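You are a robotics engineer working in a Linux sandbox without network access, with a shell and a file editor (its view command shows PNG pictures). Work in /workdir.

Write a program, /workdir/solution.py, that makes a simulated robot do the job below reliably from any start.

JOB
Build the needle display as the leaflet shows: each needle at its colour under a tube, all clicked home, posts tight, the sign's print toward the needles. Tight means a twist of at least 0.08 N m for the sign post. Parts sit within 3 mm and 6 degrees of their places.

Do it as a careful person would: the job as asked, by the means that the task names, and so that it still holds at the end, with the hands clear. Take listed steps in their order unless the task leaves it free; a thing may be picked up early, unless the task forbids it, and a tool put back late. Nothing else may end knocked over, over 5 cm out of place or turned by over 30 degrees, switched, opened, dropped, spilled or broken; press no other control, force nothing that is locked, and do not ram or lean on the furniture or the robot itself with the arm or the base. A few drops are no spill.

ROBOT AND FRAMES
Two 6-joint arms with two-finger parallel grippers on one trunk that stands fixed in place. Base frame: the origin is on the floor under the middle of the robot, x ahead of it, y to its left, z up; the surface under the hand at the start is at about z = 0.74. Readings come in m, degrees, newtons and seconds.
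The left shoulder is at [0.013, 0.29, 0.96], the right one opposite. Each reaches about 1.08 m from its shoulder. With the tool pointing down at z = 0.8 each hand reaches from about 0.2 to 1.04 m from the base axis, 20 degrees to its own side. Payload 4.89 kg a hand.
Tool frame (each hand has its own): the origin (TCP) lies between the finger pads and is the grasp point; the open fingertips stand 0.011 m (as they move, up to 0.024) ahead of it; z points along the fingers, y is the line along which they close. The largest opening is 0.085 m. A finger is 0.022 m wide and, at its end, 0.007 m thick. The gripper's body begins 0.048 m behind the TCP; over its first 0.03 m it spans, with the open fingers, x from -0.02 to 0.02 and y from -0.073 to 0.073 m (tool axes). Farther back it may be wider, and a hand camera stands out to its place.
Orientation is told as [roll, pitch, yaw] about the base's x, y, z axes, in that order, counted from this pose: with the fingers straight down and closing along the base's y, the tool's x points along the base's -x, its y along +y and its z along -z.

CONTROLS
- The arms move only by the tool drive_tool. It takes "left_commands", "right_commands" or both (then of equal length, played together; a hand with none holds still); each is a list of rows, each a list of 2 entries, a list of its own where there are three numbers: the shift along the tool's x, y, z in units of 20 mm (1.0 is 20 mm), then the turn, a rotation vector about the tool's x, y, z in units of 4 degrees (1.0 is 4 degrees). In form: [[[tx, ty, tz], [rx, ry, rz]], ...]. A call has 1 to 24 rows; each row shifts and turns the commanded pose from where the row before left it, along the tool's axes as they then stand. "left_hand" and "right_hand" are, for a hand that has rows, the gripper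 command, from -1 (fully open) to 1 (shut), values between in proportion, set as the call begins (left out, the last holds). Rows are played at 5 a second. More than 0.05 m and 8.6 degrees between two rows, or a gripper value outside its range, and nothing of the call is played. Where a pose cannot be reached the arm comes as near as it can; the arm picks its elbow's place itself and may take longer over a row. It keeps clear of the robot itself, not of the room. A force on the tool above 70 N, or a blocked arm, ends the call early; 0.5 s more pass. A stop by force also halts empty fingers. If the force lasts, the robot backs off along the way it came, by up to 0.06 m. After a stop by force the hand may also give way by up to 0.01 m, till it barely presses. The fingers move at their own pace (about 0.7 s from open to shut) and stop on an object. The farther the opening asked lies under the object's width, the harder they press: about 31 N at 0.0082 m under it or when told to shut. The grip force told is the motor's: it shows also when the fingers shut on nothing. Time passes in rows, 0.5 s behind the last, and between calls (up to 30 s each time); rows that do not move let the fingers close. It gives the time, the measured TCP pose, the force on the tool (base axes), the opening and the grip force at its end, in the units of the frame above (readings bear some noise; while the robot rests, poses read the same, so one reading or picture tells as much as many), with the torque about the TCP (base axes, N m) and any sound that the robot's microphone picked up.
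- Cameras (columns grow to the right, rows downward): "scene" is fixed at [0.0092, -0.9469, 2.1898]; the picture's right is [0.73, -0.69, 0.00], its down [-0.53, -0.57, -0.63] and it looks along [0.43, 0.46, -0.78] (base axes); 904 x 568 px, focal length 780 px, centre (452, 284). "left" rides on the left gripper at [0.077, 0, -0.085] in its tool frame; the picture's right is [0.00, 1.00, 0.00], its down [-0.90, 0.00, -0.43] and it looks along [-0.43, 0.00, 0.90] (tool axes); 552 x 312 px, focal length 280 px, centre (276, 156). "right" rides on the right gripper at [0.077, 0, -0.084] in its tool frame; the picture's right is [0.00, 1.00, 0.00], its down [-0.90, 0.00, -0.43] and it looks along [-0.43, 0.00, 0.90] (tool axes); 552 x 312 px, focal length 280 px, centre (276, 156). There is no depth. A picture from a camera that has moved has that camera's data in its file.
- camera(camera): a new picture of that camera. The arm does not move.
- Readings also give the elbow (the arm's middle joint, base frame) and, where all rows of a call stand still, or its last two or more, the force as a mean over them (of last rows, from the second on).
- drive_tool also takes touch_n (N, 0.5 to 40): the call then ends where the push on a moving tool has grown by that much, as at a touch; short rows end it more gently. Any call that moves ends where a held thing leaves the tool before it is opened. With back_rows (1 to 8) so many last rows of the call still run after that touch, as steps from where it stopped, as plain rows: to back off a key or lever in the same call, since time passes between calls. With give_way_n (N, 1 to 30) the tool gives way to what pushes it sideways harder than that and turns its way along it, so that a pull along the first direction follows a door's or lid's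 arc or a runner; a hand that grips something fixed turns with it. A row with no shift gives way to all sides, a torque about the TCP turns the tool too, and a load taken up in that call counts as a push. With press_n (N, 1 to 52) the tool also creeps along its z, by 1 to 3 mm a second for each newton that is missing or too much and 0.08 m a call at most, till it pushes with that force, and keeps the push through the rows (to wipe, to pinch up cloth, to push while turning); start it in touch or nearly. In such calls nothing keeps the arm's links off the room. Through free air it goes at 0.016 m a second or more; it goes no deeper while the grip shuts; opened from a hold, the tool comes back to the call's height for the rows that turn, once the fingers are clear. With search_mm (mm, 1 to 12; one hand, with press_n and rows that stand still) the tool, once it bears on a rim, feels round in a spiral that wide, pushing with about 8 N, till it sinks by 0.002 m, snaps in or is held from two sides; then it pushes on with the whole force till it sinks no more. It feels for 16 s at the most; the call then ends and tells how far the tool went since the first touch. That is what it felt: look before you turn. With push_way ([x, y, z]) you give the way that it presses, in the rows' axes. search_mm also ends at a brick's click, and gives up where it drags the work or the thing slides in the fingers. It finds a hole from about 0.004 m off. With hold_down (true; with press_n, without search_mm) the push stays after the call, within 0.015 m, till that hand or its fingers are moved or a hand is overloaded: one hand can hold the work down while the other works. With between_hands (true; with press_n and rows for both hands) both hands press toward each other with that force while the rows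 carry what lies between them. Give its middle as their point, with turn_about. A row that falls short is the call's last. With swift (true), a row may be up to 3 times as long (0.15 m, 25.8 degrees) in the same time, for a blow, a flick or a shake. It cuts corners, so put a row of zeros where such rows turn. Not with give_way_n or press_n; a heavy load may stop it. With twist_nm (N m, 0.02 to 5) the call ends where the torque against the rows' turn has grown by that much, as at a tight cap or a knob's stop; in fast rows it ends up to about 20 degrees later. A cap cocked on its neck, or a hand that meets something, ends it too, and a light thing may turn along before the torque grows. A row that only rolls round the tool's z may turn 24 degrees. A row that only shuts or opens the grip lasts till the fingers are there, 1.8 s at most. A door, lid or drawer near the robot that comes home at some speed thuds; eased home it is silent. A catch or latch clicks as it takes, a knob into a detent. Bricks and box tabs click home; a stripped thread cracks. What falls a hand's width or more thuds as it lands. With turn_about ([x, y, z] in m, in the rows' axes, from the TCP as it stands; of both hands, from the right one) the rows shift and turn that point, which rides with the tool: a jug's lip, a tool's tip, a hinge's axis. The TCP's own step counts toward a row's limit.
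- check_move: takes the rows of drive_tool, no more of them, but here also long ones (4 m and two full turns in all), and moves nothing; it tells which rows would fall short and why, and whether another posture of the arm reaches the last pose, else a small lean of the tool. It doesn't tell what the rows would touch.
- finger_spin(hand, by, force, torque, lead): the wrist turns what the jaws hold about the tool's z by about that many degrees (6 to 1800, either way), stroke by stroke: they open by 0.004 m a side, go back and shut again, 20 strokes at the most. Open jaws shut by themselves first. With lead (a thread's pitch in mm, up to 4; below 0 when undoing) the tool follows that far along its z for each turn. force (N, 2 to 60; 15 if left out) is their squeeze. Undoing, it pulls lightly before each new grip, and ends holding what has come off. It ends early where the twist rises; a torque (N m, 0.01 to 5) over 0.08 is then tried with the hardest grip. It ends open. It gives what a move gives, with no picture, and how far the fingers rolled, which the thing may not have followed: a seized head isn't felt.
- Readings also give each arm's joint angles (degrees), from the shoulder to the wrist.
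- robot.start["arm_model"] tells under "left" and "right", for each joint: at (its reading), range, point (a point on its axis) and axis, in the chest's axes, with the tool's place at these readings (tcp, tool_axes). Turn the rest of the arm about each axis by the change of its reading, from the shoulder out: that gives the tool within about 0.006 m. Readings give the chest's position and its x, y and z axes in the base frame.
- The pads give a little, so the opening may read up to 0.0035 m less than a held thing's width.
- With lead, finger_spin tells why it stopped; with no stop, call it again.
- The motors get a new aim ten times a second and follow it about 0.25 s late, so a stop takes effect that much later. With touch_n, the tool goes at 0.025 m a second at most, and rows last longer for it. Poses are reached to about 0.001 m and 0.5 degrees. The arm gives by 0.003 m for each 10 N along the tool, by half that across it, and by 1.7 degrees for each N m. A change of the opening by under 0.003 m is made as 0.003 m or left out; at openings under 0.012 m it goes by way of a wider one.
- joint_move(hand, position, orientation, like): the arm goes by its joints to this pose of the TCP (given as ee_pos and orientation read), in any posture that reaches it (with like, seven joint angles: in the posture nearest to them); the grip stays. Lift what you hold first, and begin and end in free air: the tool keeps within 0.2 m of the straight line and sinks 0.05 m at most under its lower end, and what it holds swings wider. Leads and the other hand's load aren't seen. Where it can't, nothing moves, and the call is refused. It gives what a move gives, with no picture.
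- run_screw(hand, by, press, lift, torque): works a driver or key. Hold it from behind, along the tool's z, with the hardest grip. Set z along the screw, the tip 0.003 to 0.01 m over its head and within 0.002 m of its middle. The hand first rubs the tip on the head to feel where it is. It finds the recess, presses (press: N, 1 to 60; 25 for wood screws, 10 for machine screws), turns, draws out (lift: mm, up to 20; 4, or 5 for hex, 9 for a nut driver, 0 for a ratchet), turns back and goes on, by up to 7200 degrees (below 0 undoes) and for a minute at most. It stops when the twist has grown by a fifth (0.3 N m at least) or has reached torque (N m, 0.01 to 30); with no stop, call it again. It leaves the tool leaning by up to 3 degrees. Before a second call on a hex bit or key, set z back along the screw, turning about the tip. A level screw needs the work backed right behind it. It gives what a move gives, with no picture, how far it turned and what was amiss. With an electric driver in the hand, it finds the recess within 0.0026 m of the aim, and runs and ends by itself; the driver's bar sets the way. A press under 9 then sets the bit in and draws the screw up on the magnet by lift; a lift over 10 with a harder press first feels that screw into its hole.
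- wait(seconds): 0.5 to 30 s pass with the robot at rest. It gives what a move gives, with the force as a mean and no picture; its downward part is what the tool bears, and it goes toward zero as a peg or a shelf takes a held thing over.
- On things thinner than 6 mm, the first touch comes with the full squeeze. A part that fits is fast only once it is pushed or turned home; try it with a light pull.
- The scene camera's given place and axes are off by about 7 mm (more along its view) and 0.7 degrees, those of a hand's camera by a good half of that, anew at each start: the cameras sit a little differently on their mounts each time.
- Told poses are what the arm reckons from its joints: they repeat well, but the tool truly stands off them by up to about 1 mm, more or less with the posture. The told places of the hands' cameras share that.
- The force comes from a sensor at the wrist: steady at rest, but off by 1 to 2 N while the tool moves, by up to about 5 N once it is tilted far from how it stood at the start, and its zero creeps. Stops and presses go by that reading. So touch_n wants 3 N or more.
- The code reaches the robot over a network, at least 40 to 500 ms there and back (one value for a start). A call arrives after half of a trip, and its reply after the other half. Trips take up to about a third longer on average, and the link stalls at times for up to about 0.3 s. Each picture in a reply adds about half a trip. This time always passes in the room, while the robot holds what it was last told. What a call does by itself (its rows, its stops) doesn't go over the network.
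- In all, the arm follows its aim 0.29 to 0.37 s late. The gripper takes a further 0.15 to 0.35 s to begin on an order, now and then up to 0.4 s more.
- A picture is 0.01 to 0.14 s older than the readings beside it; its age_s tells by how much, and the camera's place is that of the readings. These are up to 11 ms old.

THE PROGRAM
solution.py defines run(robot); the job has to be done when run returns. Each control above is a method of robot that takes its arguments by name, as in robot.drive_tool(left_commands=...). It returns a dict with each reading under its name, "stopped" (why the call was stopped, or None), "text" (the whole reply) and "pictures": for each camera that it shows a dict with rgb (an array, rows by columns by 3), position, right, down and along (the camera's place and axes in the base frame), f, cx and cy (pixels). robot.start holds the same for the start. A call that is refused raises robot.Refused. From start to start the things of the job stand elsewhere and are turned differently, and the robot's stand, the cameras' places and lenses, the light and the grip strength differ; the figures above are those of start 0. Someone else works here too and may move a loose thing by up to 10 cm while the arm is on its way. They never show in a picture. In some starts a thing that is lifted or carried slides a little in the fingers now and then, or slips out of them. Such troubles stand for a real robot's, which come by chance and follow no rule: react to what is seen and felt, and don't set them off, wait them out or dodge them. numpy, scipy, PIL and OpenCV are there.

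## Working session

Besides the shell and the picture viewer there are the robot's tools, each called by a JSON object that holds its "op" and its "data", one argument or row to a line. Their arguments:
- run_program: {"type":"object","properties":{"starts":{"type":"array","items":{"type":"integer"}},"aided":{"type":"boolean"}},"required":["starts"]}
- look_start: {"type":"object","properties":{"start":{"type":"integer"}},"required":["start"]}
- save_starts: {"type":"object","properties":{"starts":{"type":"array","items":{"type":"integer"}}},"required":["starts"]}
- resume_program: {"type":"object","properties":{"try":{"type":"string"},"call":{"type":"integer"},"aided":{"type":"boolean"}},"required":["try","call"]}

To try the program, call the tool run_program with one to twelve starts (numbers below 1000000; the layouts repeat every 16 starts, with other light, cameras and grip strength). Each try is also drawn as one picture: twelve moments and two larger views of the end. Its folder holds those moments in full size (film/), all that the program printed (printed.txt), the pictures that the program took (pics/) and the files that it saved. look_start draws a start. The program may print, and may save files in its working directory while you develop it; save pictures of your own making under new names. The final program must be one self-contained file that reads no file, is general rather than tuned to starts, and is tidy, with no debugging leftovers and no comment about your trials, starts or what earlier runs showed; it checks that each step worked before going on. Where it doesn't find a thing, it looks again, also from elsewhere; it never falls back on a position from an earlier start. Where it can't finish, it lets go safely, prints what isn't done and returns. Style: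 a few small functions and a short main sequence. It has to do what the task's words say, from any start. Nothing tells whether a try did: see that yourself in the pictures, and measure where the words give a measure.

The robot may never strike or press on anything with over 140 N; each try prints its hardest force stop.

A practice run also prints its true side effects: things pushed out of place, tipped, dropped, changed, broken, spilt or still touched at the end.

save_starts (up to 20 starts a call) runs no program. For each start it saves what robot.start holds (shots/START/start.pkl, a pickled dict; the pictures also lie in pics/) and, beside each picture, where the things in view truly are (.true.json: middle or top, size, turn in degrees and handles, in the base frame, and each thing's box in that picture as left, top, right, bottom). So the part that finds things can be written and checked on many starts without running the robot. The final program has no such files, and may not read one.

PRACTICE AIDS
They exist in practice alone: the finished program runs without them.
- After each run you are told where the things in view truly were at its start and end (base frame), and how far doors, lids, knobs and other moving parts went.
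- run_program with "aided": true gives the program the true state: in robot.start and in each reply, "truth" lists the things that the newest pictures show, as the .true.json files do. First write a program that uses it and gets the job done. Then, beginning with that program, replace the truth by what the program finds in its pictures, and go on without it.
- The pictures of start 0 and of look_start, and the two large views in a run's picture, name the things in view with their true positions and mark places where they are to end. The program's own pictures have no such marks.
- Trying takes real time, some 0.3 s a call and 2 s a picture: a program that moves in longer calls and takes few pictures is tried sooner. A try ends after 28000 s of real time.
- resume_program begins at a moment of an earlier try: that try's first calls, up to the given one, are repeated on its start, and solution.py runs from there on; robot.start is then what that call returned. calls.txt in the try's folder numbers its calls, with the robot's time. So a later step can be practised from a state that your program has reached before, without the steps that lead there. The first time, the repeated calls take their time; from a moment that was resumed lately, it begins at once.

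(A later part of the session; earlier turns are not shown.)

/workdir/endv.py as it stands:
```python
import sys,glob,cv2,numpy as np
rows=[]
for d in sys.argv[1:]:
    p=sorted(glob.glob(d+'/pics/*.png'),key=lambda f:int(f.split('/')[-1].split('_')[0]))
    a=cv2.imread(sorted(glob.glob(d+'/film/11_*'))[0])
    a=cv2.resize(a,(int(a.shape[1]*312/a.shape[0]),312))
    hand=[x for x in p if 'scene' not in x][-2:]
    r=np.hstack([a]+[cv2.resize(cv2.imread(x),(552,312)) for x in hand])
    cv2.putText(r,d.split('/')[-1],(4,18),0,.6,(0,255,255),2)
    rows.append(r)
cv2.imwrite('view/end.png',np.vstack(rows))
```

{"op": "run_program", "data": {
  "starts": [202,203,204,205,206,207],
  "aided": false
}}

```text
start 202: the program ran to its end; ended at 1343 s after 623 calls; force stops 0; side effects: none; picture: runs/050_start202/film.png
truly, at the start (base frame, m): header sign middle [0.703, -0.005, 0.757], turned -90.0 degrees; white sample needle middle [0.851, 0.227, 0.779], turned -87.0 degrees; pink sample needle middle [0.796, 0.202, 0.779], turned -87.0 degrees; yellow sample needle middle [0.853, 0.182, 0.779], turned -87.0 degrees; green sample needle middle [0.792, 0.292, 0.779], turned -87.0 degrees; blue sample needle middle [0.798, 0.157, 0.779], turned -87.0 degrees; purple sample needle middle [0.794, 0.247, 0.779], turned -87.0 degrees; orange sample needle middle [0.849, 0.272, 0.779], turned -87.0 degrees; cover tube middle [0.658, -0.31, 0.752], turned 31.0 degrees; cover tube middle [0.68, -0.375, 0.752], turned 177.0 degrees; cover tube middle [0.675, -0.471, 0.752], turned 159.0 degrees; cover tube middle [0.733, -0.553, 0.752], turned 177.0 degrees; cover tube middle [0.793, -0.335, 0.764], turned -83.0 degrees; cover tube middle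 [0.788, -0.415, 0.789], turned -90.0 degrees; cover tube middle [0.804, -0.488, 0.764], turned 121.0 degrees; sign post middle [0.931, -0.365, 0.805], turned -112.0 degrees
truly, at the end (base frame, m): header sign middle [0.874, -0.1, 0.876], turned -91.0 degrees; white sample needle middle [0.834, 0.026, 0.799], turned -102.0 degrees; pink sample needle middle [0.834, -0.016, 0.799], turned -103.0 degrees; yellow sample needle middle [0.833, -0.058, 0.799], turned -135.0 degrees; green sample needle middle [0.832, -0.1, 0.799], turned -118.0 degrees; blue sample needle middle [0.831, -0.142, 0.799], turned -137.0 degrees; purple sample needle middle [0.831, -0.184, 0.799], turned -118.0 degrees; orange sample needle middle [0.83, -0.226, 0.799], turned -117.0 degrees; cover tube middle [0.832, -0.1, 0.802], turned -102.0 degrees; cover tube middle [0.831, -0.184, 0.802], turned 129.0 degrees; cover tube middle [0.834, -0.016, 0.802], turned -36.0 degrees; cover tube middle [0.833, -0.058, 0.802], turned -105.0 degrees; cover tube middle [0.831, -0.142, 0.802], turned -151.0 degrees; cover tube middle [0.834, 0.026, 0.802], turned -61.0 degrees; cover tube middle [0.83, -0.226, 0.802], turned -121.0 degrees; sign post middle [0.871, -0.259, 0.815], turned -109.0 degrees

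start 203: the program ran to its end; ended at 1636 s after 691 calls; force stops 0; side effects: none; picture: runs/050_start203/film.png
truly, at the start (base frame, m): header sign middle [0.666, 0.026, 0.757], turned -82.0 degrees; white sample needle middle [0.764, 0.311, 0.779], turned -125.0 degrees; pink sample needle middle [0.705, 0.325, 0.779], turned -125.0 degrees; yellow sample needle middle [0.738, 0.274, 0.779], turned -125.0 degrees; green sample needle middle [0.757, 0.398, 0.779], turned -125.0 degrees; blue sample needle middle [0.679, 0.288, 0.779], turned -125.0 degrees; purple sample needle middle [0.731, 0.362, 0.779], turned -125.0 degrees; orange sample needle middle [0.79, 0.348, 0.779], turned -125.0 degrees; cover tube middle [0.806, -0.197, 0.752], turned 42.0 degrees; cover tube middle [0.669, -0.249, 0.752], turned -90.0 degrees; cover tube middle [0.636, -0.348, 0.752], turned -100.0 degrees; cover tube middle [0.738, -0.414, 0.764], turned -1.0 degrees; cover tube middle [0.814, -0.301, 0.789], turned -91.0 degrees; cover tube middle [0.813, -0.346, 0.789], turned -91.0 degrees; cover tube middle [0.813, -0.449, 0.761], turned -54.0 degrees; sign post middle [0.995, -0.288, 0.805], turned -68.0 degrees
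truly, at the end (base frame, m): header sign middle [0.877, 0.001, 0.876], turned -91.0 degrees; white sample needle middle [0.837, 0.127, 0.799], turned -138.0 degrees; pink sample needle middle [0.836, 0.085, 0.799], turned -140.0 degrees; yellow sample needle middle [0.836, 0.043, 0.799], turned -141.0 degrees; green sample needle middle [0.835, 0.001, 0.799], turned -157.0 degrees; blue sample needle middle [0.835, -0.041, 0.799], turned -151.0 degrees; purple sample needle middle [0.834, -0.083, 0.799], turned 173.0 degrees; orange sample needle middle [0.834, -0.125, 0.799], turned 174.0 degrees; cover tube middle [0.836, 0.043, 0.802], turned 180.0 degrees; cover tube middle [0.836, 0.085, 0.802], turned -117.0 degrees; cover tube middle [0.837, 0.127, 0.802], turned -172.0 degrees; cover tube middle [0.834, -0.083, 0.802], turned -96.0 degrees; cover tube middle [0.835, 0.001, 0.802], turned 29.0 degrees; cover tube middle [0.834, -0.125, 0.802], turned 27.0 degrees; cover tube middle [0.835, -0.041, 0.802], turned 29.0 degrees; sign post middle [0.879, 0.159, 0.815], turned -34.0 degrees
Setback: a part slipped out of the fingers.
Setback: a part is not where it was.

start 204: the program ran to its end; ended at 1528 s after 652 calls; force stops 0; side effects: none; picture: runs/050_start204/film.png
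truly, at the start (base frame, m): header sign middle [0.724, -0.023, 0.757], turned 103.0 degrees; white sample needle middle [0.859, 0.301, 0.779], turned -75.0 degrees; pink sample needle middle [0.811, 0.265, 0.779], turned -75.0 degrees; yellow sample needle middle [0.871, 0.257, 0.779], turned -75.0 degrees; green sample needle middle [0.788, 0.352, 0.779], turned -75.0 degrees; blue sample needle middle [0.822, 0.221, 0.779], turned -75.0 degrees; purple sample needle middle [0.8, 0.308, 0.779], turned -75.0 degrees; orange sample needle middle [0.848, 0.344, 0.779], turned -75.0 degrees; cover tube middle [0.732, -0.247, 0.789], turned -90.0 degrees; cover tube middle [0.681, -0.354, 0.752], turned -71.0 degrees; cover tube middle [0.757, -0.428, 0.752], turned -96.0 degrees; cover tube middle [0.718, -0.474, 0.752], turned 139.0 degrees; cover tube middle [0.807, -0.289, 0.764], turned -72.0 degrees; cover tube middle [0.84, -0.329, 0.752], turned -31.0 degrees; cover tube middle [0.785, -0.484, 0.752], turned 157.0 degrees; sign post middle [0.9, -0.274, 0.805], turned -73.0 degrees
truly, at the end (base frame, m): header sign middle [0.876, 0.0, 0.876], turned -91.0 degrees; white sample needle middle [0.835, 0.125, 0.799], turned -88.0 degrees; pink sample needle middle [0.834, 0.083, 0.799], turned -90.0 degrees; yellow sample needle middle [0.834, 0.041, 0.799], turned -121.0 degrees; green sample needle middle [0.833, 0.0, 0.799], turned -89.0 degrees; blue sample needle middle [0.833, -0.042, 0.799], turned -135.0 degrees; purple sample needle middle [0.832, -0.084, 0.799], turned -122.0 degrees; orange sample needle middle [0.832, -0.126, 0.799], turned -104.0 degrees; cover tube middle [0.835, 0.125, 0.802], turned -61.0 degrees; cover tube middle [0.834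, 0.041, 0.802], turned -103.0 degrees; cover tube middle [0.832, -0.126, 0.802], turned -59.0 degrees; cover tube middle [0.833, 0.0, 0.802], turned -90.0 degrees; cover tube middle [0.833, -0.042, 0.802], turned -148.0 degrees; cover tube middle [0.832, -0.084, 0.802], turned 29.0 degrees; cover tube middle [0.834, 0.083, 0.802], turned -116.0 degrees; sign post middle [0.877, 0.157, 0.815], turned -44.0 degrees
Setback: no part for the orange tube is to be seen, or to be got at.

start 205: the program ran to its end; ended at 2265 s after 896 calls; force stops 0; side effects: none; picture: runs/050_start205/film.png
truly, at the start (base frame, m): header sign middle [0.665, 0.033, 0.757], turned -76.0 degrees; white sample needle middle [0.867, 0.371, 0.779], turned -85.0 degrees; pink sample needle middle [0.813, 0.344, 0.779], turned -85.0 degrees; yellow sample needle middle [0.871, 0.326, 0.779], turned -85.0 degrees; green sample needle middle [0.805, 0.434, 0.779], turned -85.0 degrees; blue sample needle middle [0.817, 0.299, 0.779], turned -85.0 degrees; purple sample needle middle [0.809, 0.389, 0.779], turned -85.0 degrees; orange sample needle middle [0.863, 0.416, 0.779], turned -85.0 degrees; cover tube middle [0.627, -0.214, 0.752], turned 125.0 degrees; cover tube middle [0.619, -0.274, 0.752], turned 71.0 degrees; cover tube middle [0.677, -0.298, 0.752], turned -97.0 degrees; cover tube middle [0.711, -0.464, 0.752], turned 140.0 degrees; cover tube middle [0.832, -0.331, 0.789], turned -91.0 degrees; cover tube middle [0.831, -0.376, 0.789], turned -91.0 degrees; cover tube middle [0.83, -0.448, 0.764], turned 82.0 degrees; sign post middle [0.924, -0.303, 0.805], turned -60.0 degrees
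truly, at the end (base frame, m): header sign middle [0.876, 0.0, 0.876], turned -90.0 degrees; white sample needle middle [0.835, 0.126, 0.799], turned -100.0 degrees; pink sample needle middle [0.835, 0.084, 0.799], turned -82.0 degrees; yellow sample needle middle [0.835, 0.042, 0.799], turned -117.0 degrees; green sample needle middle [0.835, 0.0, 0.799], turned 30.0 degrees; blue sample needle middle [0.835, -0.042, 0.799], turned -132.0 degrees; purple sample needle middle [0.834, -0.084, 0.799], turned -175.0 degrees; orange sample needle middle [0.834, -0.126, 0.799], turned -113.0 degrees; cover tube middle [0.835, 0.042, 0.802], turned -106.0 degrees; cover tube middle [0.835, 0.0, 0.802], turned -119.0 degrees; cover tube middle [0.835, -0.042, 0.802], turned -120.0 degrees; cover tube middle [0.834, -0.084, 0.802], turned 115.0 degrees; cover tube middle [0.835, 0.126, 0.802], turned -1.0 degrees; cover tube middle [0.835, 0.084, 0.802], turned -31.0 degrees; cover tube middle [0.834, -0.126, 0.802], turned -120.0 degrees; sign post middle [0.878, 0.158, 0.815], turned -29.0 degrees
Setback: a part slipped out of the fingers.
Setback: no part for the green needle is to be seen, or to be got at.
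Setback: the fingers met something on their way down.
Setback: the fingers met something on their way down.

start 206: the program ran to its end; ended at 1805 s after 793 calls; force stops 0; side effects: none; picture: runs/050_start206/film.png
truly, at the start (base frame, m): header sign middle [0.697, 0.004, 0.757], turned -113.0 degrees; white sample needle middle [0.773, 0.337, 0.779], turned -74.0 degrees; pink sample needle middle [0.725, 0.3, 0.779], turned -74.0 degrees; yellow sample needle middle [0.785, 0.293, 0.779], turned -74.0 degrees; green sample needle middle [0.701, 0.387, 0.779], turned -74.0 degrees; blue sample needle middle [0.737, 0.257, 0.779], turned -74.0 degrees; purple sample needle middle [0.713, 0.343, 0.779], turned -74.0 degrees; orange sample needle middle [0.761, 0.38, 0.779], turned -74.0 degrees; cover tube middle [0.709, -0.206, 0.752], turned 117.0 degrees; cover tube middle [0.689, -0.287, 0.752], turned -93.0 degrees; cover tube middle [0.732, -0.337, 0.789], turned -90.0 degrees; cover tube middle [0.694, -0.374, 0.752], turned 93.0 degrees; cover tube middle [0.776, -0.237, 0.764], turned 165.0 degrees; cover tube middle [0.836, -0.288, 0.752], turned 88.0 degrees; cover tube middle [0.854, -0.385, 0.752], turned 169.0 degrees; sign post middle [0.994, -0.254, 0.805], turned -58.0 degrees
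truly, at the end (base frame, m): header sign middle [0.875, -0.002, 0.876], turned -90.0 degrees; white sample needle middle [0.835, 0.125, 0.799], turned -86.0 degrees; pink sample needle middle [0.834, 0.083, 0.799], turned -88.0 degrees; yellow sample needle middle [0.834, 0.041, 0.799], turned -122.0 degrees; green sample needle middle [0.833, -0.001, 0.799], turned -105.0 degrees; blue sample needle middle [0.833, -0.043, 0.799], turned -137.0 degrees; purple sample needle middle [0.832, -0.085, 0.799], turned -119.0 degrees; orange sample needle middle [0.832, -0.126, 0.799], turned -119.0 degrees; cover tube middle [0.833, -0.043, 0.802], turned -59.0 degrees; cover tube middle [0.832, -0.085, 0.802], turned -103.0 degrees; cover tube middle [0.835, 0.125, 0.802], turned -60.0 degrees; cover tube middle [0.832, -0.126, 0.802], turned -67.0 degrees; cover tube middle [0.833, -0.001, 0.802], turned -90.0 degrees; cover tube middle [0.834, 0.083, 0.802], turned -42.0 degrees; cover tube middle [0.834, 0.041, 0.802], turned -90.0 degrees; sign post middle [0.877, 0.157, 0.815], turned -29.0 degrees
Setback: a part is not where it was.
Setback: a part is not where it was.

start 207: the program ran to its end; ended at 1237 s after 554 calls; force stops 0; side effects: none; picture: runs/050_start207/film.png
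truly, at the start (base frame, m): header sign middle [0.673, -0.02, 0.757], turned 104.0 degrees; white sample needle middle [0.815, 0.282, 0.779], turned -91.0 degrees; pink sample needle middle [0.759, 0.261, 0.779], turned -91.0 degrees; yellow sample needle middle [0.814, 0.237, 0.779], turned -91.0 degrees; green sample needle middle [0.76, 0.351, 0.779], turned -91.0 degrees; blue sample needle middle [0.758, 0.216, 0.779], turned -91.0 degrees; purple sample needle middle [0.759, 0.306, 0.779], turned -91.0 degrees; orange sample needle middle [0.816, 0.327, 0.779], turned -91.0 degrees; cover tube middle [0.765, -0.196, 0.752], turned 55.0 degrees; cover tube middle [0.621, -0.366, 0.752], turned -115.0 degrees; cover tube middle [0.652, -0.422, 0.752], turned -87.0 degrees; cover tube middle [0.704, -0.487, 0.752], turned 15.0 degrees; cover tube middle [0.788, -0.32, 0.789], turned -90.0 degrees; cover tube middle [0.788, -0.365, 0.789], turned -90.0 degrees; cover tube middle [0.79, -0.439, 0.764], turned 54.0 degrees; sign post middle [0.992, -0.254, 0.805], turned -104.0 degrees
truly, at the end (base frame, m): header sign middle [0.876, -0.049, 0.876], turned -90.0 degrees; white sample needle middle [0.833, 0.077, 0.799], turned -106.0 degrees; pink sample needle middle [0.833, 0.035, 0.799], turned -105.0 degrees; yellow sample needle middle [0.834, -0.007, 0.799], turned -109.0 degrees; green sample needle middle [0.834, -0.049, 0.799], turned -148.0 degrees; blue sample needle middle [0.834, -0.091, 0.799], turned -119.0 degrees; purple sample needle middle [0.835, -0.133, 0.799], turned 179.0 degrees; orange sample needle middle [0.835, -0.175, 0.799], turned -121.0 degrees; cover tube middle [0.835, -0.175, 0.802], turned -119.0 degrees; cover tube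 middle [0.834, -0.007, 0.802], turned -120.0 degrees; cover tube middle [0.834, -0.091, 0.802], turned -104.0 degrees; cover tube middle [0.835, -0.133, 0.802], turned -92.0 degrees; cover tube middle [0.833, 0.035, 0.802], turned -29.0 degrees; cover tube middle [0.833, 0.077, 0.802], turned 0.0 degrees; cover tube middle [0.834, -0.049, 0.802], turned -120.0 degrees; sign post middle [0.877, -0.207, 0.815], turned -97.0 degrees
```

```bash
cd /workdir && python3 endv.py runs/050_start20*
```

```text
(no output)
```

View /workdir/view/end.png

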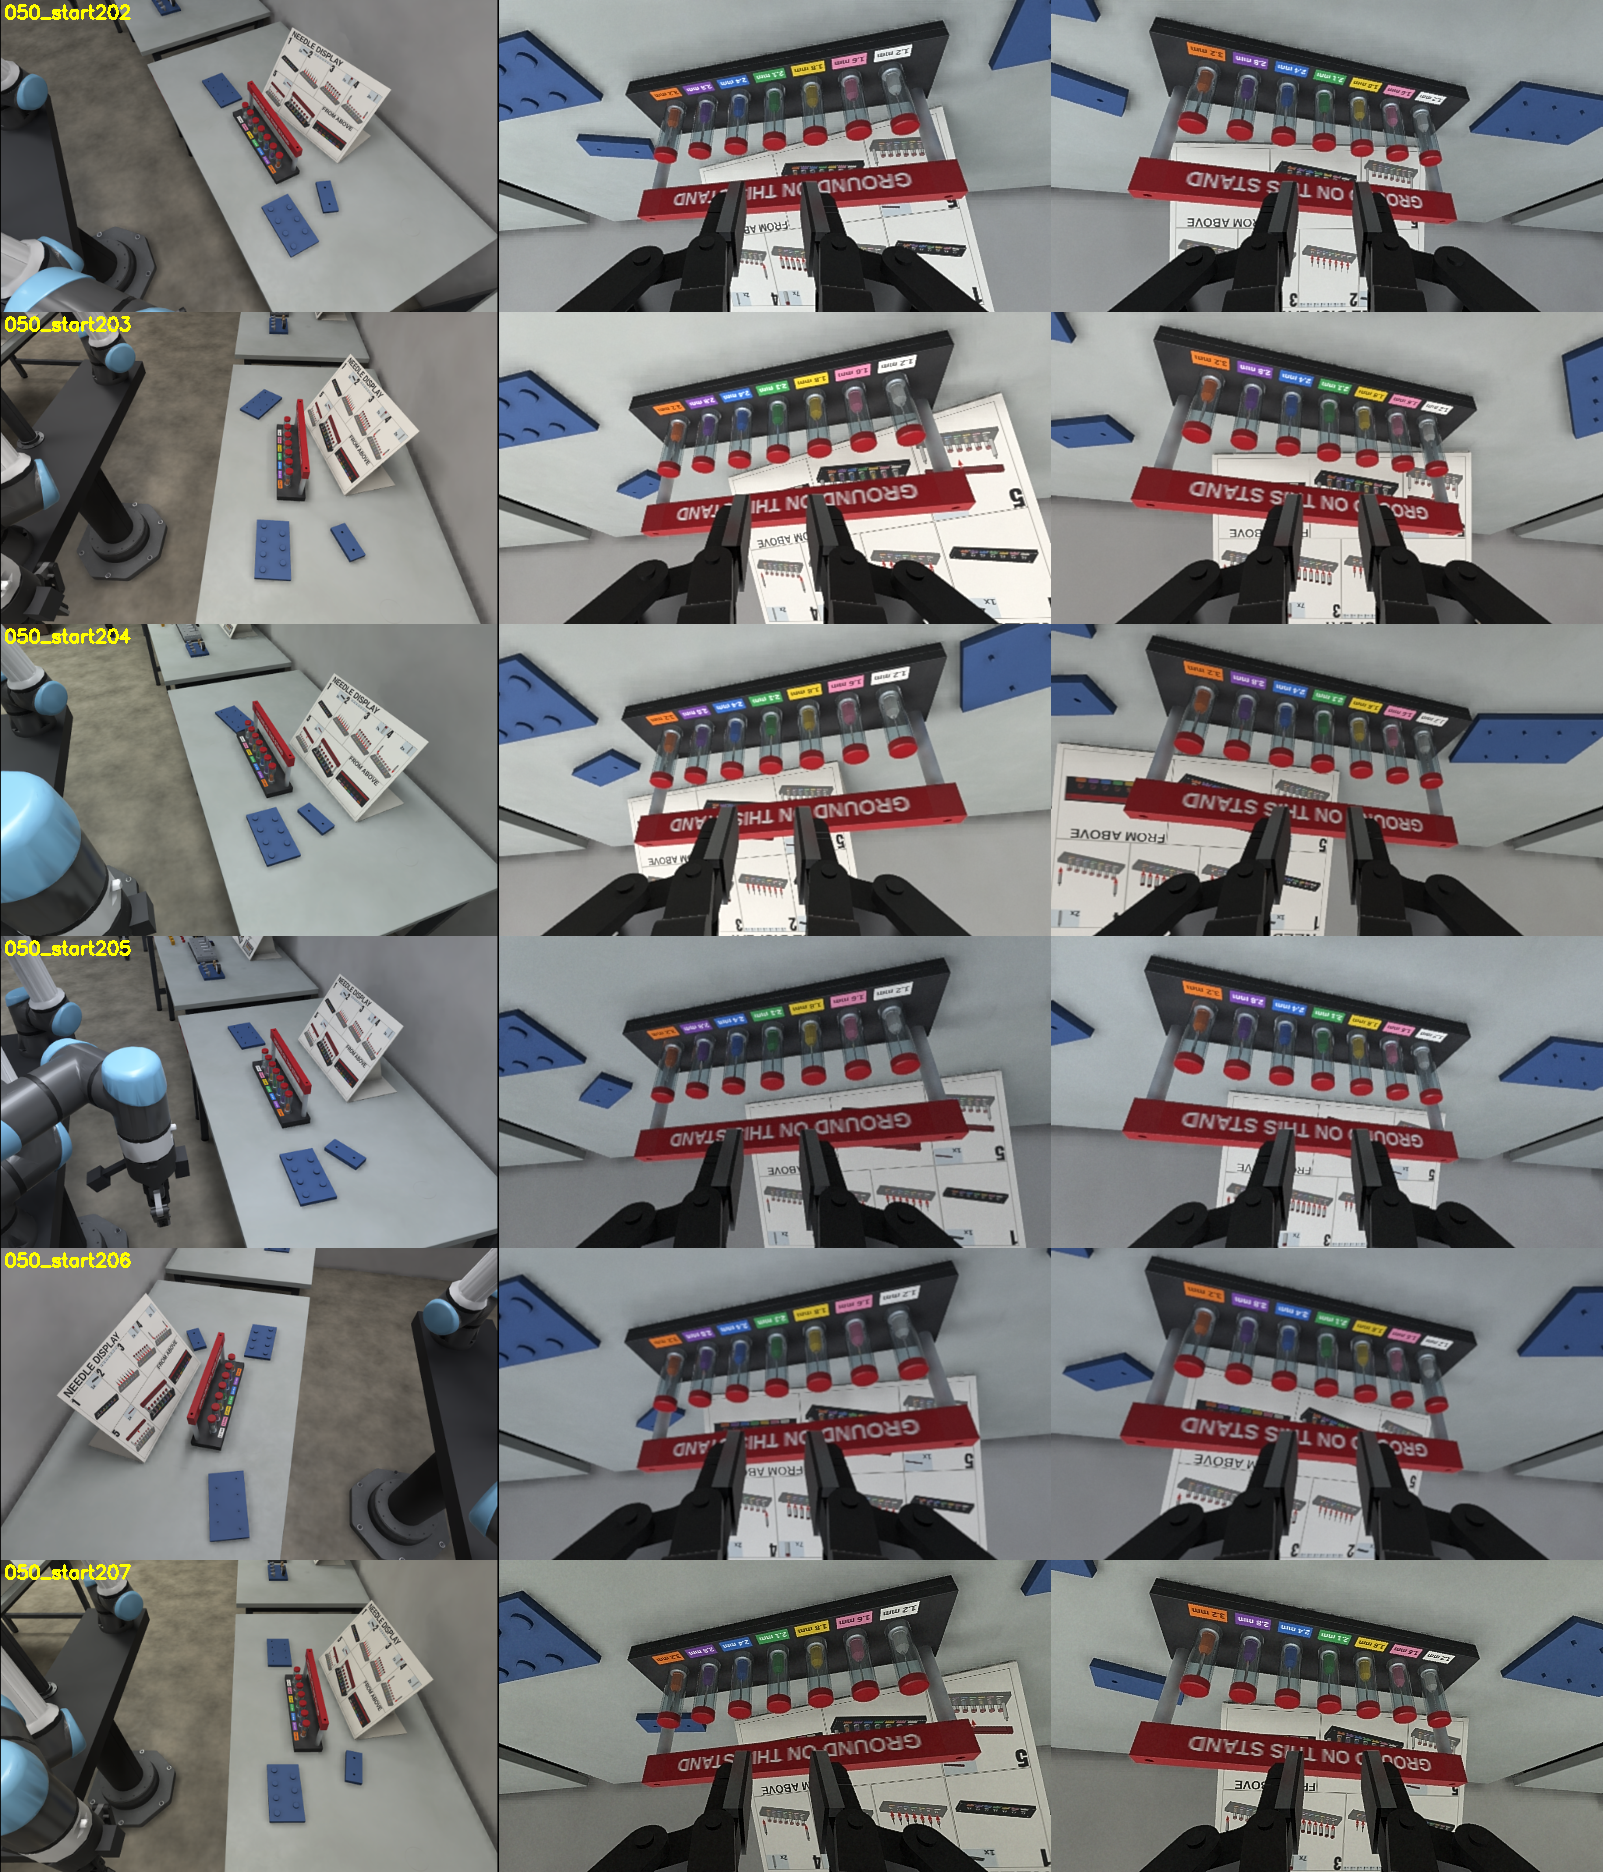

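{"op": "run_program", "data": {
  "starts": [208,209,210,211],
  "aided": false
}}

```text
start 208: the program ran to its end; ended at 1529 s after 646 calls; force stops 0; side effects: none; picture: runs/051_start208/film.png
truly, at the start (base frame, m): header sign middle [0.705, -0.053, 0.757], turned -76.0 degrees; white sample needle middle [0.84, 0.243, 0.779], turned -83.0 degrees; pink sample needle middle [0.787, 0.214, 0.779], turned -83.0 degrees; yellow sample needle middle [0.845, 0.198, 0.779], turned -83.0 degrees; green sample needle middle [0.776, 0.304, 0.779], turned -83.0 degrees; blue sample needle middle [0.792, 0.17, 0.779], turned -83.0 degrees; purple sample needle middle [0.781, 0.259, 0.779], turned -83.0 degrees; orange sample needle middle [0.835, 0.288, 0.779], turned -83.0 degrees; cover tube middle [0.677, -0.341, 0.752], turned -166.0 degrees; cover tube middle [0.634, -0.391, 0.752], turned -15.0 degrees; cover tube middle [0.689, -0.477, 0.752], turned 179.0 degrees; cover tube middle [0.663, -0.512, 0.752], turned 179.0 degrees; cover tube middle [0.782, -0.288, 0.752], turned 46.0 degrees; cover tube middle [0.799, -0.387, 0.764], turned 99.0 degrees; cover tube middle [0.796, -0.495, 0.764], turned -120.0 degrees; sign post middle [0.954, -0.354, 0.805], turned -69.0 degrees
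truly, at the end (base frame, m): header sign middle [0.878, -0.1, 0.876], turned -90.0 degrees; white sample needle middle [0.835, 0.026, 0.799], turned -98.0 degrees; pink sample needle middle [0.835, -0.016, 0.799], turned -85.0 degrees; yellow sample needle middle [0.835, -0.058, 0.799], turned -136.0 degrees; green sample needle middle [0.835, -0.1, 0.799], turned -105.0 degrees; blue sample needle middle [0.835, -0.142, 0.799], turned -135.0 degrees; purple sample needle middle [0.835, -0.184, 0.799], turned -53.0 degrees; orange sample needle middle [0.835, -0.226, 0.799], turned -108.0 degrees; cover tube middle [0.835, -0.142, 0.802], turned -60.0 degrees; cover tube middle [0.835, 0.026, 0.802], turned 165.0 degrees; cover tube middle [0.835, -0.226, 0.802], turned 136.0 degrees; cover tube middle [0.835, -0.184, 0.802], turned -120.0 degrees; cover tube middle [0.835, -0.058, 0.802], turned -75.0 degrees; cover tube middle [0.835, -0.016, 0.802], turned -89.0 degrees; cover tube middle [0.835, -0.1, 0.802], turned -89.0 degrees; sign post middle [0.878, 0.058, 0.815], turned -40.0 degrees

start 209: the program ran to its end; ended at 1642 s after 690 calls; force stops 0; side effects: none; picture: runs/051_start209/film.png
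truly, at the start (base frame, m): header sign middle [0.62, -0.054, 0.757], turned 92.0 degrees; white sample needle middle [0.903, 0.409, 0.779], turned -92.0 degrees; pink sample needle middle [0.846, 0.389, 0.779], turned -92.0 degrees; yellow sample needle middle [0.902, 0.364, 0.779], turned -92.0 degrees; green sample needle middle [0.85, 0.479, 0.779], turned -92.0 degrees; blue sample needle middle [0.845, 0.344, 0.779], turned -92.0 degrees; purple sample needle middle [0.848, 0.434, 0.779], turned -92.0 degrees; orange sample needle middle [0.905, 0.454, 0.779], turned -92.0 degrees; cover tube middle [0.695, -0.157, 0.764], turned -112.0 degrees; cover tube middle [0.702, -0.222, 0.789], turned -80.0 degrees; cover tube middle [0.748, -0.322, 0.764], turned 170.0 degrees; cover tube middle [0.754, -0.429, 0.752], turned 158.0 degrees; cover tube middle [0.799, -0.167, 0.759], turned 128.0 degrees; cover tube middle [0.816, -0.218, 0.759], turned 143.0 degrees; cover tube middle [0.793, -0.305, 0.764], turned 164.0 degrees; sign post middle [0.864, -0.171, 0.805], turned -80.0 degrees
truly, at the end (base frame, m): header sign middle [0.877, 0.051, 0.876], turned -90.0 degrees; white sample needle middle [0.835, 0.176, 0.799], turned -121.0 degrees; pink sample needle middle [0.836, 0.134, 0.799], turned -125.0 degrees; yellow sample needle middle [0.836, 0.092, 0.799], turned -107.0 degrees; green sample needle middle [0.836, 0.05, 0.799], turned -124.0 degrees; blue sample needle middle [0.836, 0.008, 0.799], turned -126.0 degrees; purple sample needle middle [0.836, -0.034, 0.799], turned 177.0 degrees; orange sample needle middle [0.837, -0.076, 0.799], turned -101.0 degrees; cover tube middle [0.837, -0.076, 0.802], turned -120.0 degrees; cover tube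 middle [0.835, 0.176, 0.802], turned -48.0 degrees; cover tube middle [0.836, 0.05, 0.802], turned -167.0 degrees; cover tube middle [0.836, 0.134, 0.802], turned -102.0 degrees; cover tube middle [0.836, -0.034, 0.802], turned 177.0 degrees; cover tube middle [0.836, 0.008, 0.802], turned -28.0 degrees; cover tube middle [0.836, 0.092, 0.802], turned -105.0 degrees; sign post middle [0.879, -0.108, 0.815], turned -73.0 degrees
Setback: a part is not where it was.

start 210: the program ran to its end; ended at 1581 s after 653 calls; force stops 0; side effects: none; picture: runs/051_start210/film.png
truly, at the start (base frame, m): header sign middle [0.708, 0.022, 0.757], turned -78.0 degrees; white sample needle middle [0.903, 0.401, 0.779], turned -70.0 degrees; pink sample needle middle [0.859, 0.36, 0.779], turned -70.0 degrees; yellow sample needle middle [0.919, 0.358, 0.779], turned -70.0 degrees; green sample needle middle [0.827, 0.445, 0.779], turned -70.0 degrees; blue sample needle middle [0.874, 0.318, 0.779], turned -70.0 degrees; purple sample needle middle [0.843, 0.402, 0.779], turned -70.0 degrees; orange sample needle middle [0.888, 0.443, 0.779], turned -70.0 degrees; cover tube middle [0.724, -0.164, 0.752], turned 103.0 degrees; cover tube middle [0.721, -0.2, 0.752], turned -61.0 degrees; cover tube middle [0.782, -0.288, 0.789], turned -90.0 degrees; cover tube middle [0.708, -0.319, 0.752], turned -34.0 degrees; cover tube middle [0.836, -0.16, 0.762], turned -14.0 degrees; cover tube middle [0.904, -0.242, 0.761], turned 158.0 degrees; cover tube middle [0.887, -0.289, 0.752], turned 0.0 degrees; sign post middle [0.95, -0.22, 0.805], turned -90.0 degrees
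truly, at the end (base frame, m): header sign middle [0.926, 0.049, 0.876], turned -90.0 degrees; white sample needle middle [0.885, 0.176, 0.799], turned -85.0 degrees; pink sample needle middle [0.884, 0.134, 0.799], turned -83.0 degrees; yellow sample needle middle [0.884, 0.092, 0.799], turned -121.0 degrees; green sample needle middle [0.884, 0.05, 0.799], turned -88.0 degrees; blue sample needle middle [0.884, 0.008, 0.799], turned -123.0 degrees; purple sample needle middle [0.884, -0.034, 0.799], turned -38.0 degrees; orange sample needle middle [0.883, -0.076, 0.799], turned -100.0 degrees; cover tube middle [0.884, -0.034, 0.802], turned 150.0 degrees; cover tube middle [0.884, 0.008, 0.802], turned 92.0 degrees; cover tube middle [0.885, 0.176, 0.802], turned -53.0 degrees; cover tube middle [0.884, 0.134, 0.802], turned 44.0 degrees; cover tube middle [0.884, 0.092, 0.802], turned -116.0 degrees; cover tube middle [0.884, 0.05, 0.802], turned -105.0 degrees; cover tube middle [0.883, -0.076, 0.802], turned 149.0 degrees; sign post middle [0.925, -0.108, 0.815], turned -90.0 degrees

start 211: the program ran to its end; ended at 2601 s after 1087 calls; force stops 0; side effects: none; picture: runs/051_start211/film.png
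truly, at the start (base frame, m): header sign middle [0.707, -0.057, 0.757], turned -110.0 degrees; white sample needle middle [0.86, 0.27, 0.779], turned -89.0 degrees; pink sample needle middle [0.805, 0.247, 0.779], turned -89.0 degrees; yellow sample needle middle [0.861, 0.225, 0.779], turned -89.0 degrees; green sample needle middle [0.803, 0.337, 0.779], turned -89.0 degrees; blue sample needle middle [0.806, 0.202, 0.779], turned -89.0 degrees; purple sample needle middle [0.804, 0.292, 0.779], turned -89.0 degrees; orange sample needle middle [0.859, 0.315, 0.779], turned -89.0 degrees; cover tube middle [0.63, -0.262, 0.752], turned 112.0 degrees; cover tube middle [0.643, -0.327, 0.752], turned 147.0 degrees; cover tube middle [0.658, -0.391, 0.761], turned 109.0 degrees; cover tube middle [0.717, -0.545, 0.752], turned -136.0 degrees; cover tube middle [0.733, -0.33, 0.764], turned -18.0 degrees; cover tube middle [0.829, -0.406, 0.752], turned 137.0 degrees; cover tube middle [0.763, -0.479, 0.752], turned -86.0 degrees; sign post middle [1.041, -0.214, 0.805], turned -107.0 degrees
truly, at the end (base frame, m): header sign middle [0.009, 0.213, 0.056], turned 139.0 degrees; pink sample needle middle [0.833, 0.034, 0.799], turned -105.0 degrees; yellow sample needle middle [0.832, -0.008, 0.799], turned -104.0 degrees; green sample needle middle [0.831, -0.05, 0.799], turned -120.0 degrees; blue sample needle middle [0.831, -0.092, 0.799], turned -136.0 degrees; orange sample needle middle [0.829, -0.176, 0.799], turned -118.0 degrees; cover tube middle [0.83, -0.134, 0.802], turned -63.0 degrees; cover tube middle [0.833, 0.034, 0.802], turned -33.0 degrees; cover tube middle [0.832, -0.008, 0.802], turned -150.0 degrees; cover tube middle [0.831, -0.05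, 0.802], turned 149.0 degrees; cover tube middle [0.829, -0.176, 0.802], turned 149.0 degrees; cover tube middle [0.834, 0.076, 0.802], turned 28.0 degrees; cover tube middle [0.831, -0.092, 0.802], turned 27.0 degrees; sign post middle [0.871, -0.208, 0.815], turned -99.0 degrees; sign post middle [0.876, 0.108, 0.815], turned -71.0 degrees; display plinth middle [0.844, -0.05, 0.76], turned -91.0 degrees
Setback: the purple tube did not go into its seat.
Setback: a part slipped out of the fingers.
Setback: a part slipped out of the fingers.
Setback: the right arm finds no free way.
Setback: the right arm finds no free way.
Setback: no part for the sign is to be seen, or to be got at.
Setback: no part for the sign is to be seen, or to be got at.
Setback: no part for the sign is to be seen, or to be got at.
Setback: no part for the sign is to be seen, or to be got at.
Not done: sign
```

```bash
cd /workdir && python3 endv.py runs/051_start2* ; md5sum solution.py solution_050.py.bak runs/051_start208/solution.py runs/050_start202/solution.py
```

```text
3f228bf82359f3cfdf7dd72648ac1ecd  solution.py
3f228bf82359f3cfdf7dd72648ac1ecd  solution_050.py.bak
3f228bf82359f3cfdf7dd72648ac1ecd  runs/051_start208/solution.py
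3f228bf82359f3cfdf7dd72648ac1ecd  runs/050_start202/solution.py
```

View /workdir/view/end.png

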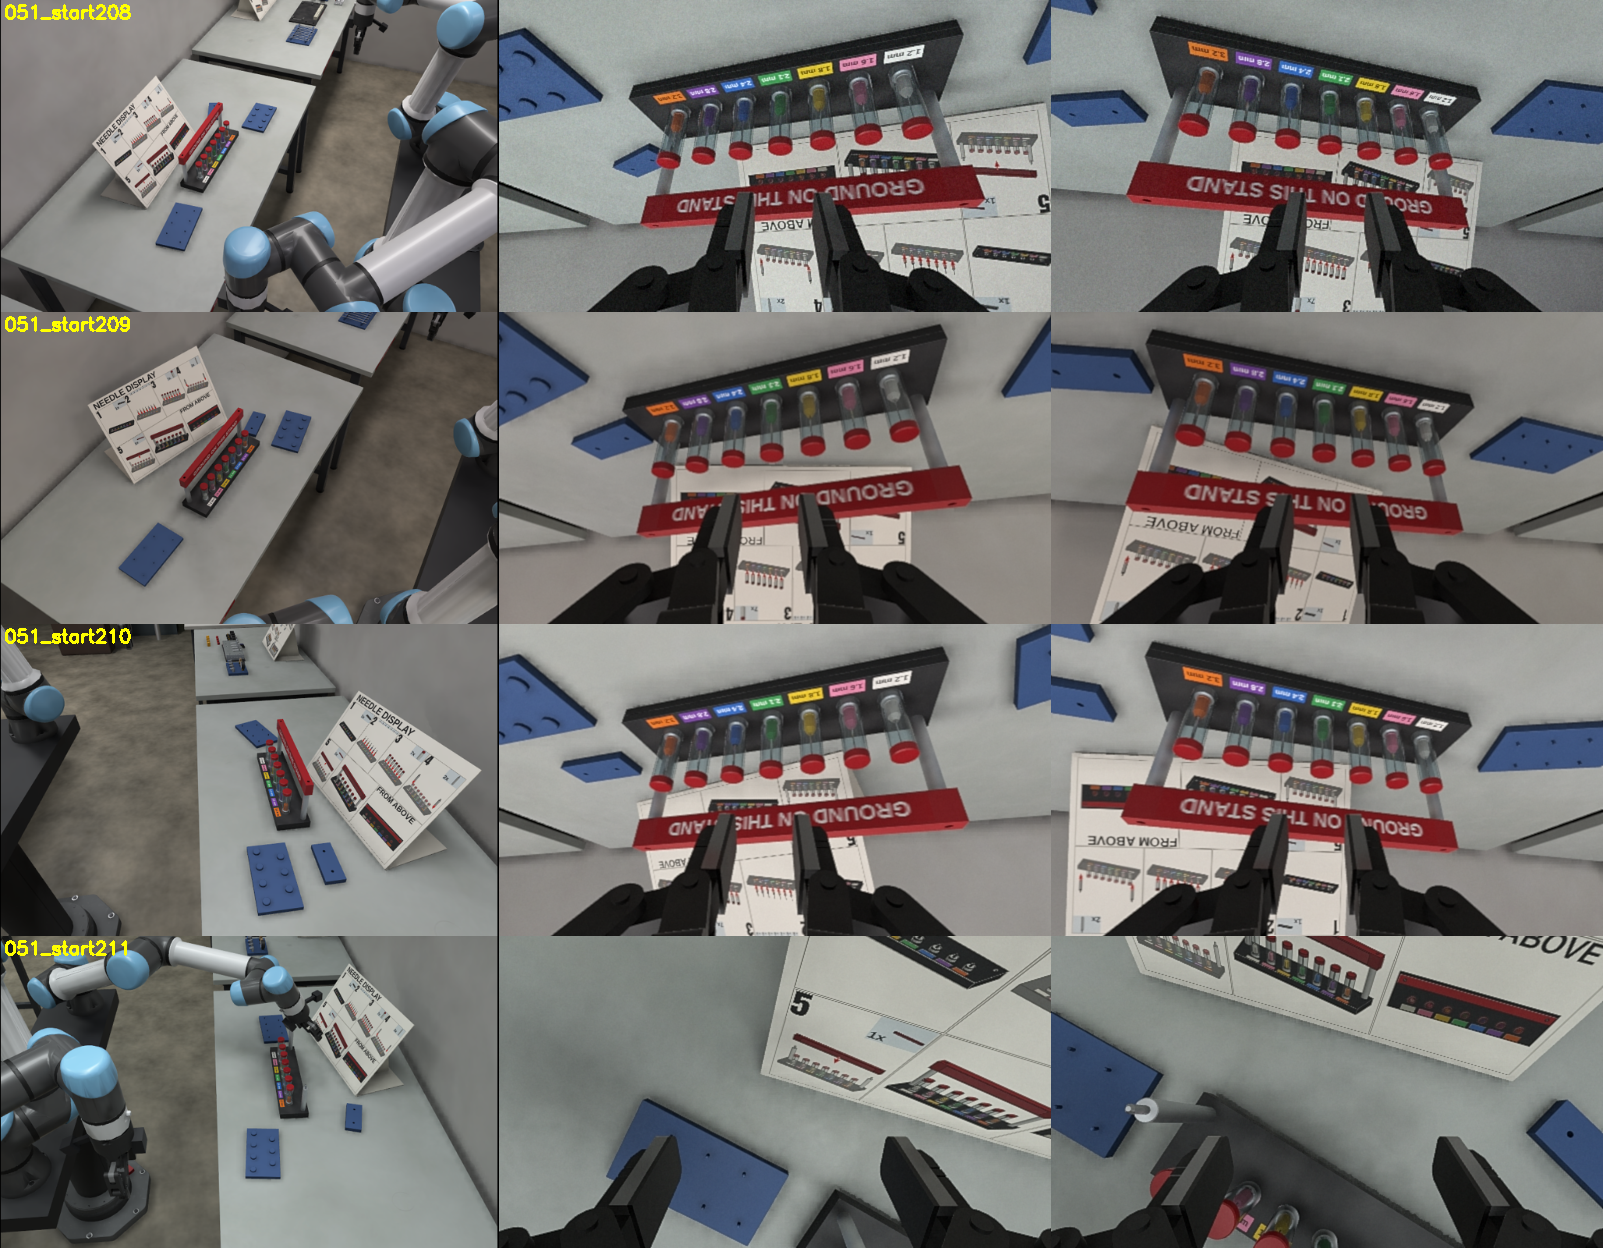

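```bash
cd /workdir; md5sum solution.py solution_050.py.bak; wc -l solution.py; ls runs/051_start211 runs/051_start211/film; echo; cat runs/051_start211/printed.txt; echo; tail -n 70 runs/051_start211/calls.txt | cut -c1-220; ls runs/051_start211/pics | tail -n 40
```

```text
3f228bf82359f3cfdf7dd72648ac1ecd  solution.py
3f228bf82359f3cfdf7dd72648ac1ecd  solution_050.py.bak
1607 solution.py
runs/051_start211:
calls.txt
film
film.png
pics
printed.txt
solution.py

runs/051_start211/film:
00_0s.png
01_54s.png
02_108s.png
03_241s.png
04_383s.png
05_587s.png
06_875s.png
07_1086s.png
08_1341s.png
09_1747s.png
10_2154s.png
11_2601s.png

Setback: the purple tube did not go into its seat.
Setback: a part slipped out of the fingers.
Setback: a part slipped out of the fingers.
Setback: the right arm finds no free way.
Setback: the right arm finds no free way.
Setback: no part for the sign is to be seen, or to be got at.
Setback: no part for the sign is to be seen, or to be got at.
Setback: no part for the sign is to be seen, or to be got at.
Setback: no part for the sign is to be seen, or to be got at.
Not done: sign

1018 2460.5 s camera
1019 2463.6 s drive_tool
1020 2463.9 s camera
1021 2467.0 s drive_tool
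1022 2467.4 s camera
1023 2468.7 s drive_tool
1024 2474.7 s drive_tool
1025 2478.0 s drive_tool
1026 2478.3 s camera
1027 2481.4 s drive_tool
1028 2481.7 s camera
1029 2484.7 s drive_tool
1030 2485.0 s camera
1031 2488.6 s drive_tool
1032 2488.9 s camera
1033 2491.9 s drive_tool
1034 2492.2 s camera
1035 2496.2 s drive_tool
1036 2496.6 s camera
1037 2498.9 s drive_tool
1038 2499.2 s camera
1039 2503.1 s drive_tool
1040 2503.4 s camera
1041 2506.7 s drive_tool
1042 2507.0 s camera
1043 2508.3 s drive_tool
1044 2515.2 s drive_tool
1045 2520.0 s drive_tool
1046 2523.6 s drive_tool
1047 2524.0 s camera
1048 2527.4 s drive_tool
1049 2527.7 s camera
1050 2530.9 s drive_tool
1051 2531.2 s camera
1052 2534.0 s drive_tool
1053 2534.3 s camera
1054 2537.5 s drive_tool
1055 2537.8 s camera
1056 2540.9 s drive_tool
1057 2541.2 s camera
1058 2543.4 s drive_tool
1059 2543.7 s camera
1060 2546.7 s drive_tool
1061 2547.0 s camera
1062 2550.2 s drive_tool
1063 2550.5 s camera
1064 2551.8 s drive_tool
1065 2557.7 s drive_tool
1066 2561.1 s drive_tool
1067 2561.4 s camera
1068 2564.3 s drive_tool
1069 2564.7 s camera
1070 2567.6 s drive_tool
1071 2568.0 s camera
1072 2571.6 s drive_tool
1073 2571.9 s camera
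1074 2574.8 s drive_tool
1075 2575.2 s camera
1076 2578.3 s drive_tool
1077 2578.7 s camera
1078 2581.0 s drive_tool
1079 2581.3 s camera
1080 2584.3 s drive_tool
1081 2584.6 s camera
1082 2588.0 s drive_tool
1083 2588.3 s camera
1084 2597.5 s drive_tool
1085 2598.7 s drive_tool
1086 2599.8 s drive_tool
1087 2601.0 s drive_tool
954_right.json
954_right.png
956_right.json
956_right.png
960_right.json
960_right.png
962_right.json
962_right.png
964_right.json
964_right.png
966_right.json
966_right.png
968_right.json
968_right.png
970_right.json
970_right.png
972_right.json
972_right.png
974_right.json
974_right.png
976_right.json
976_right.png
981_left.json
981_left.png
983_left.json
983_left.png
985_left.json
985_left.png
987_left.json
987_left.png
989_left.json
989_left.png
992_left.json
992_left.png
994_left.json
994_left.png
996_left.json
996_left.png
998_left.json
998_left.png
```

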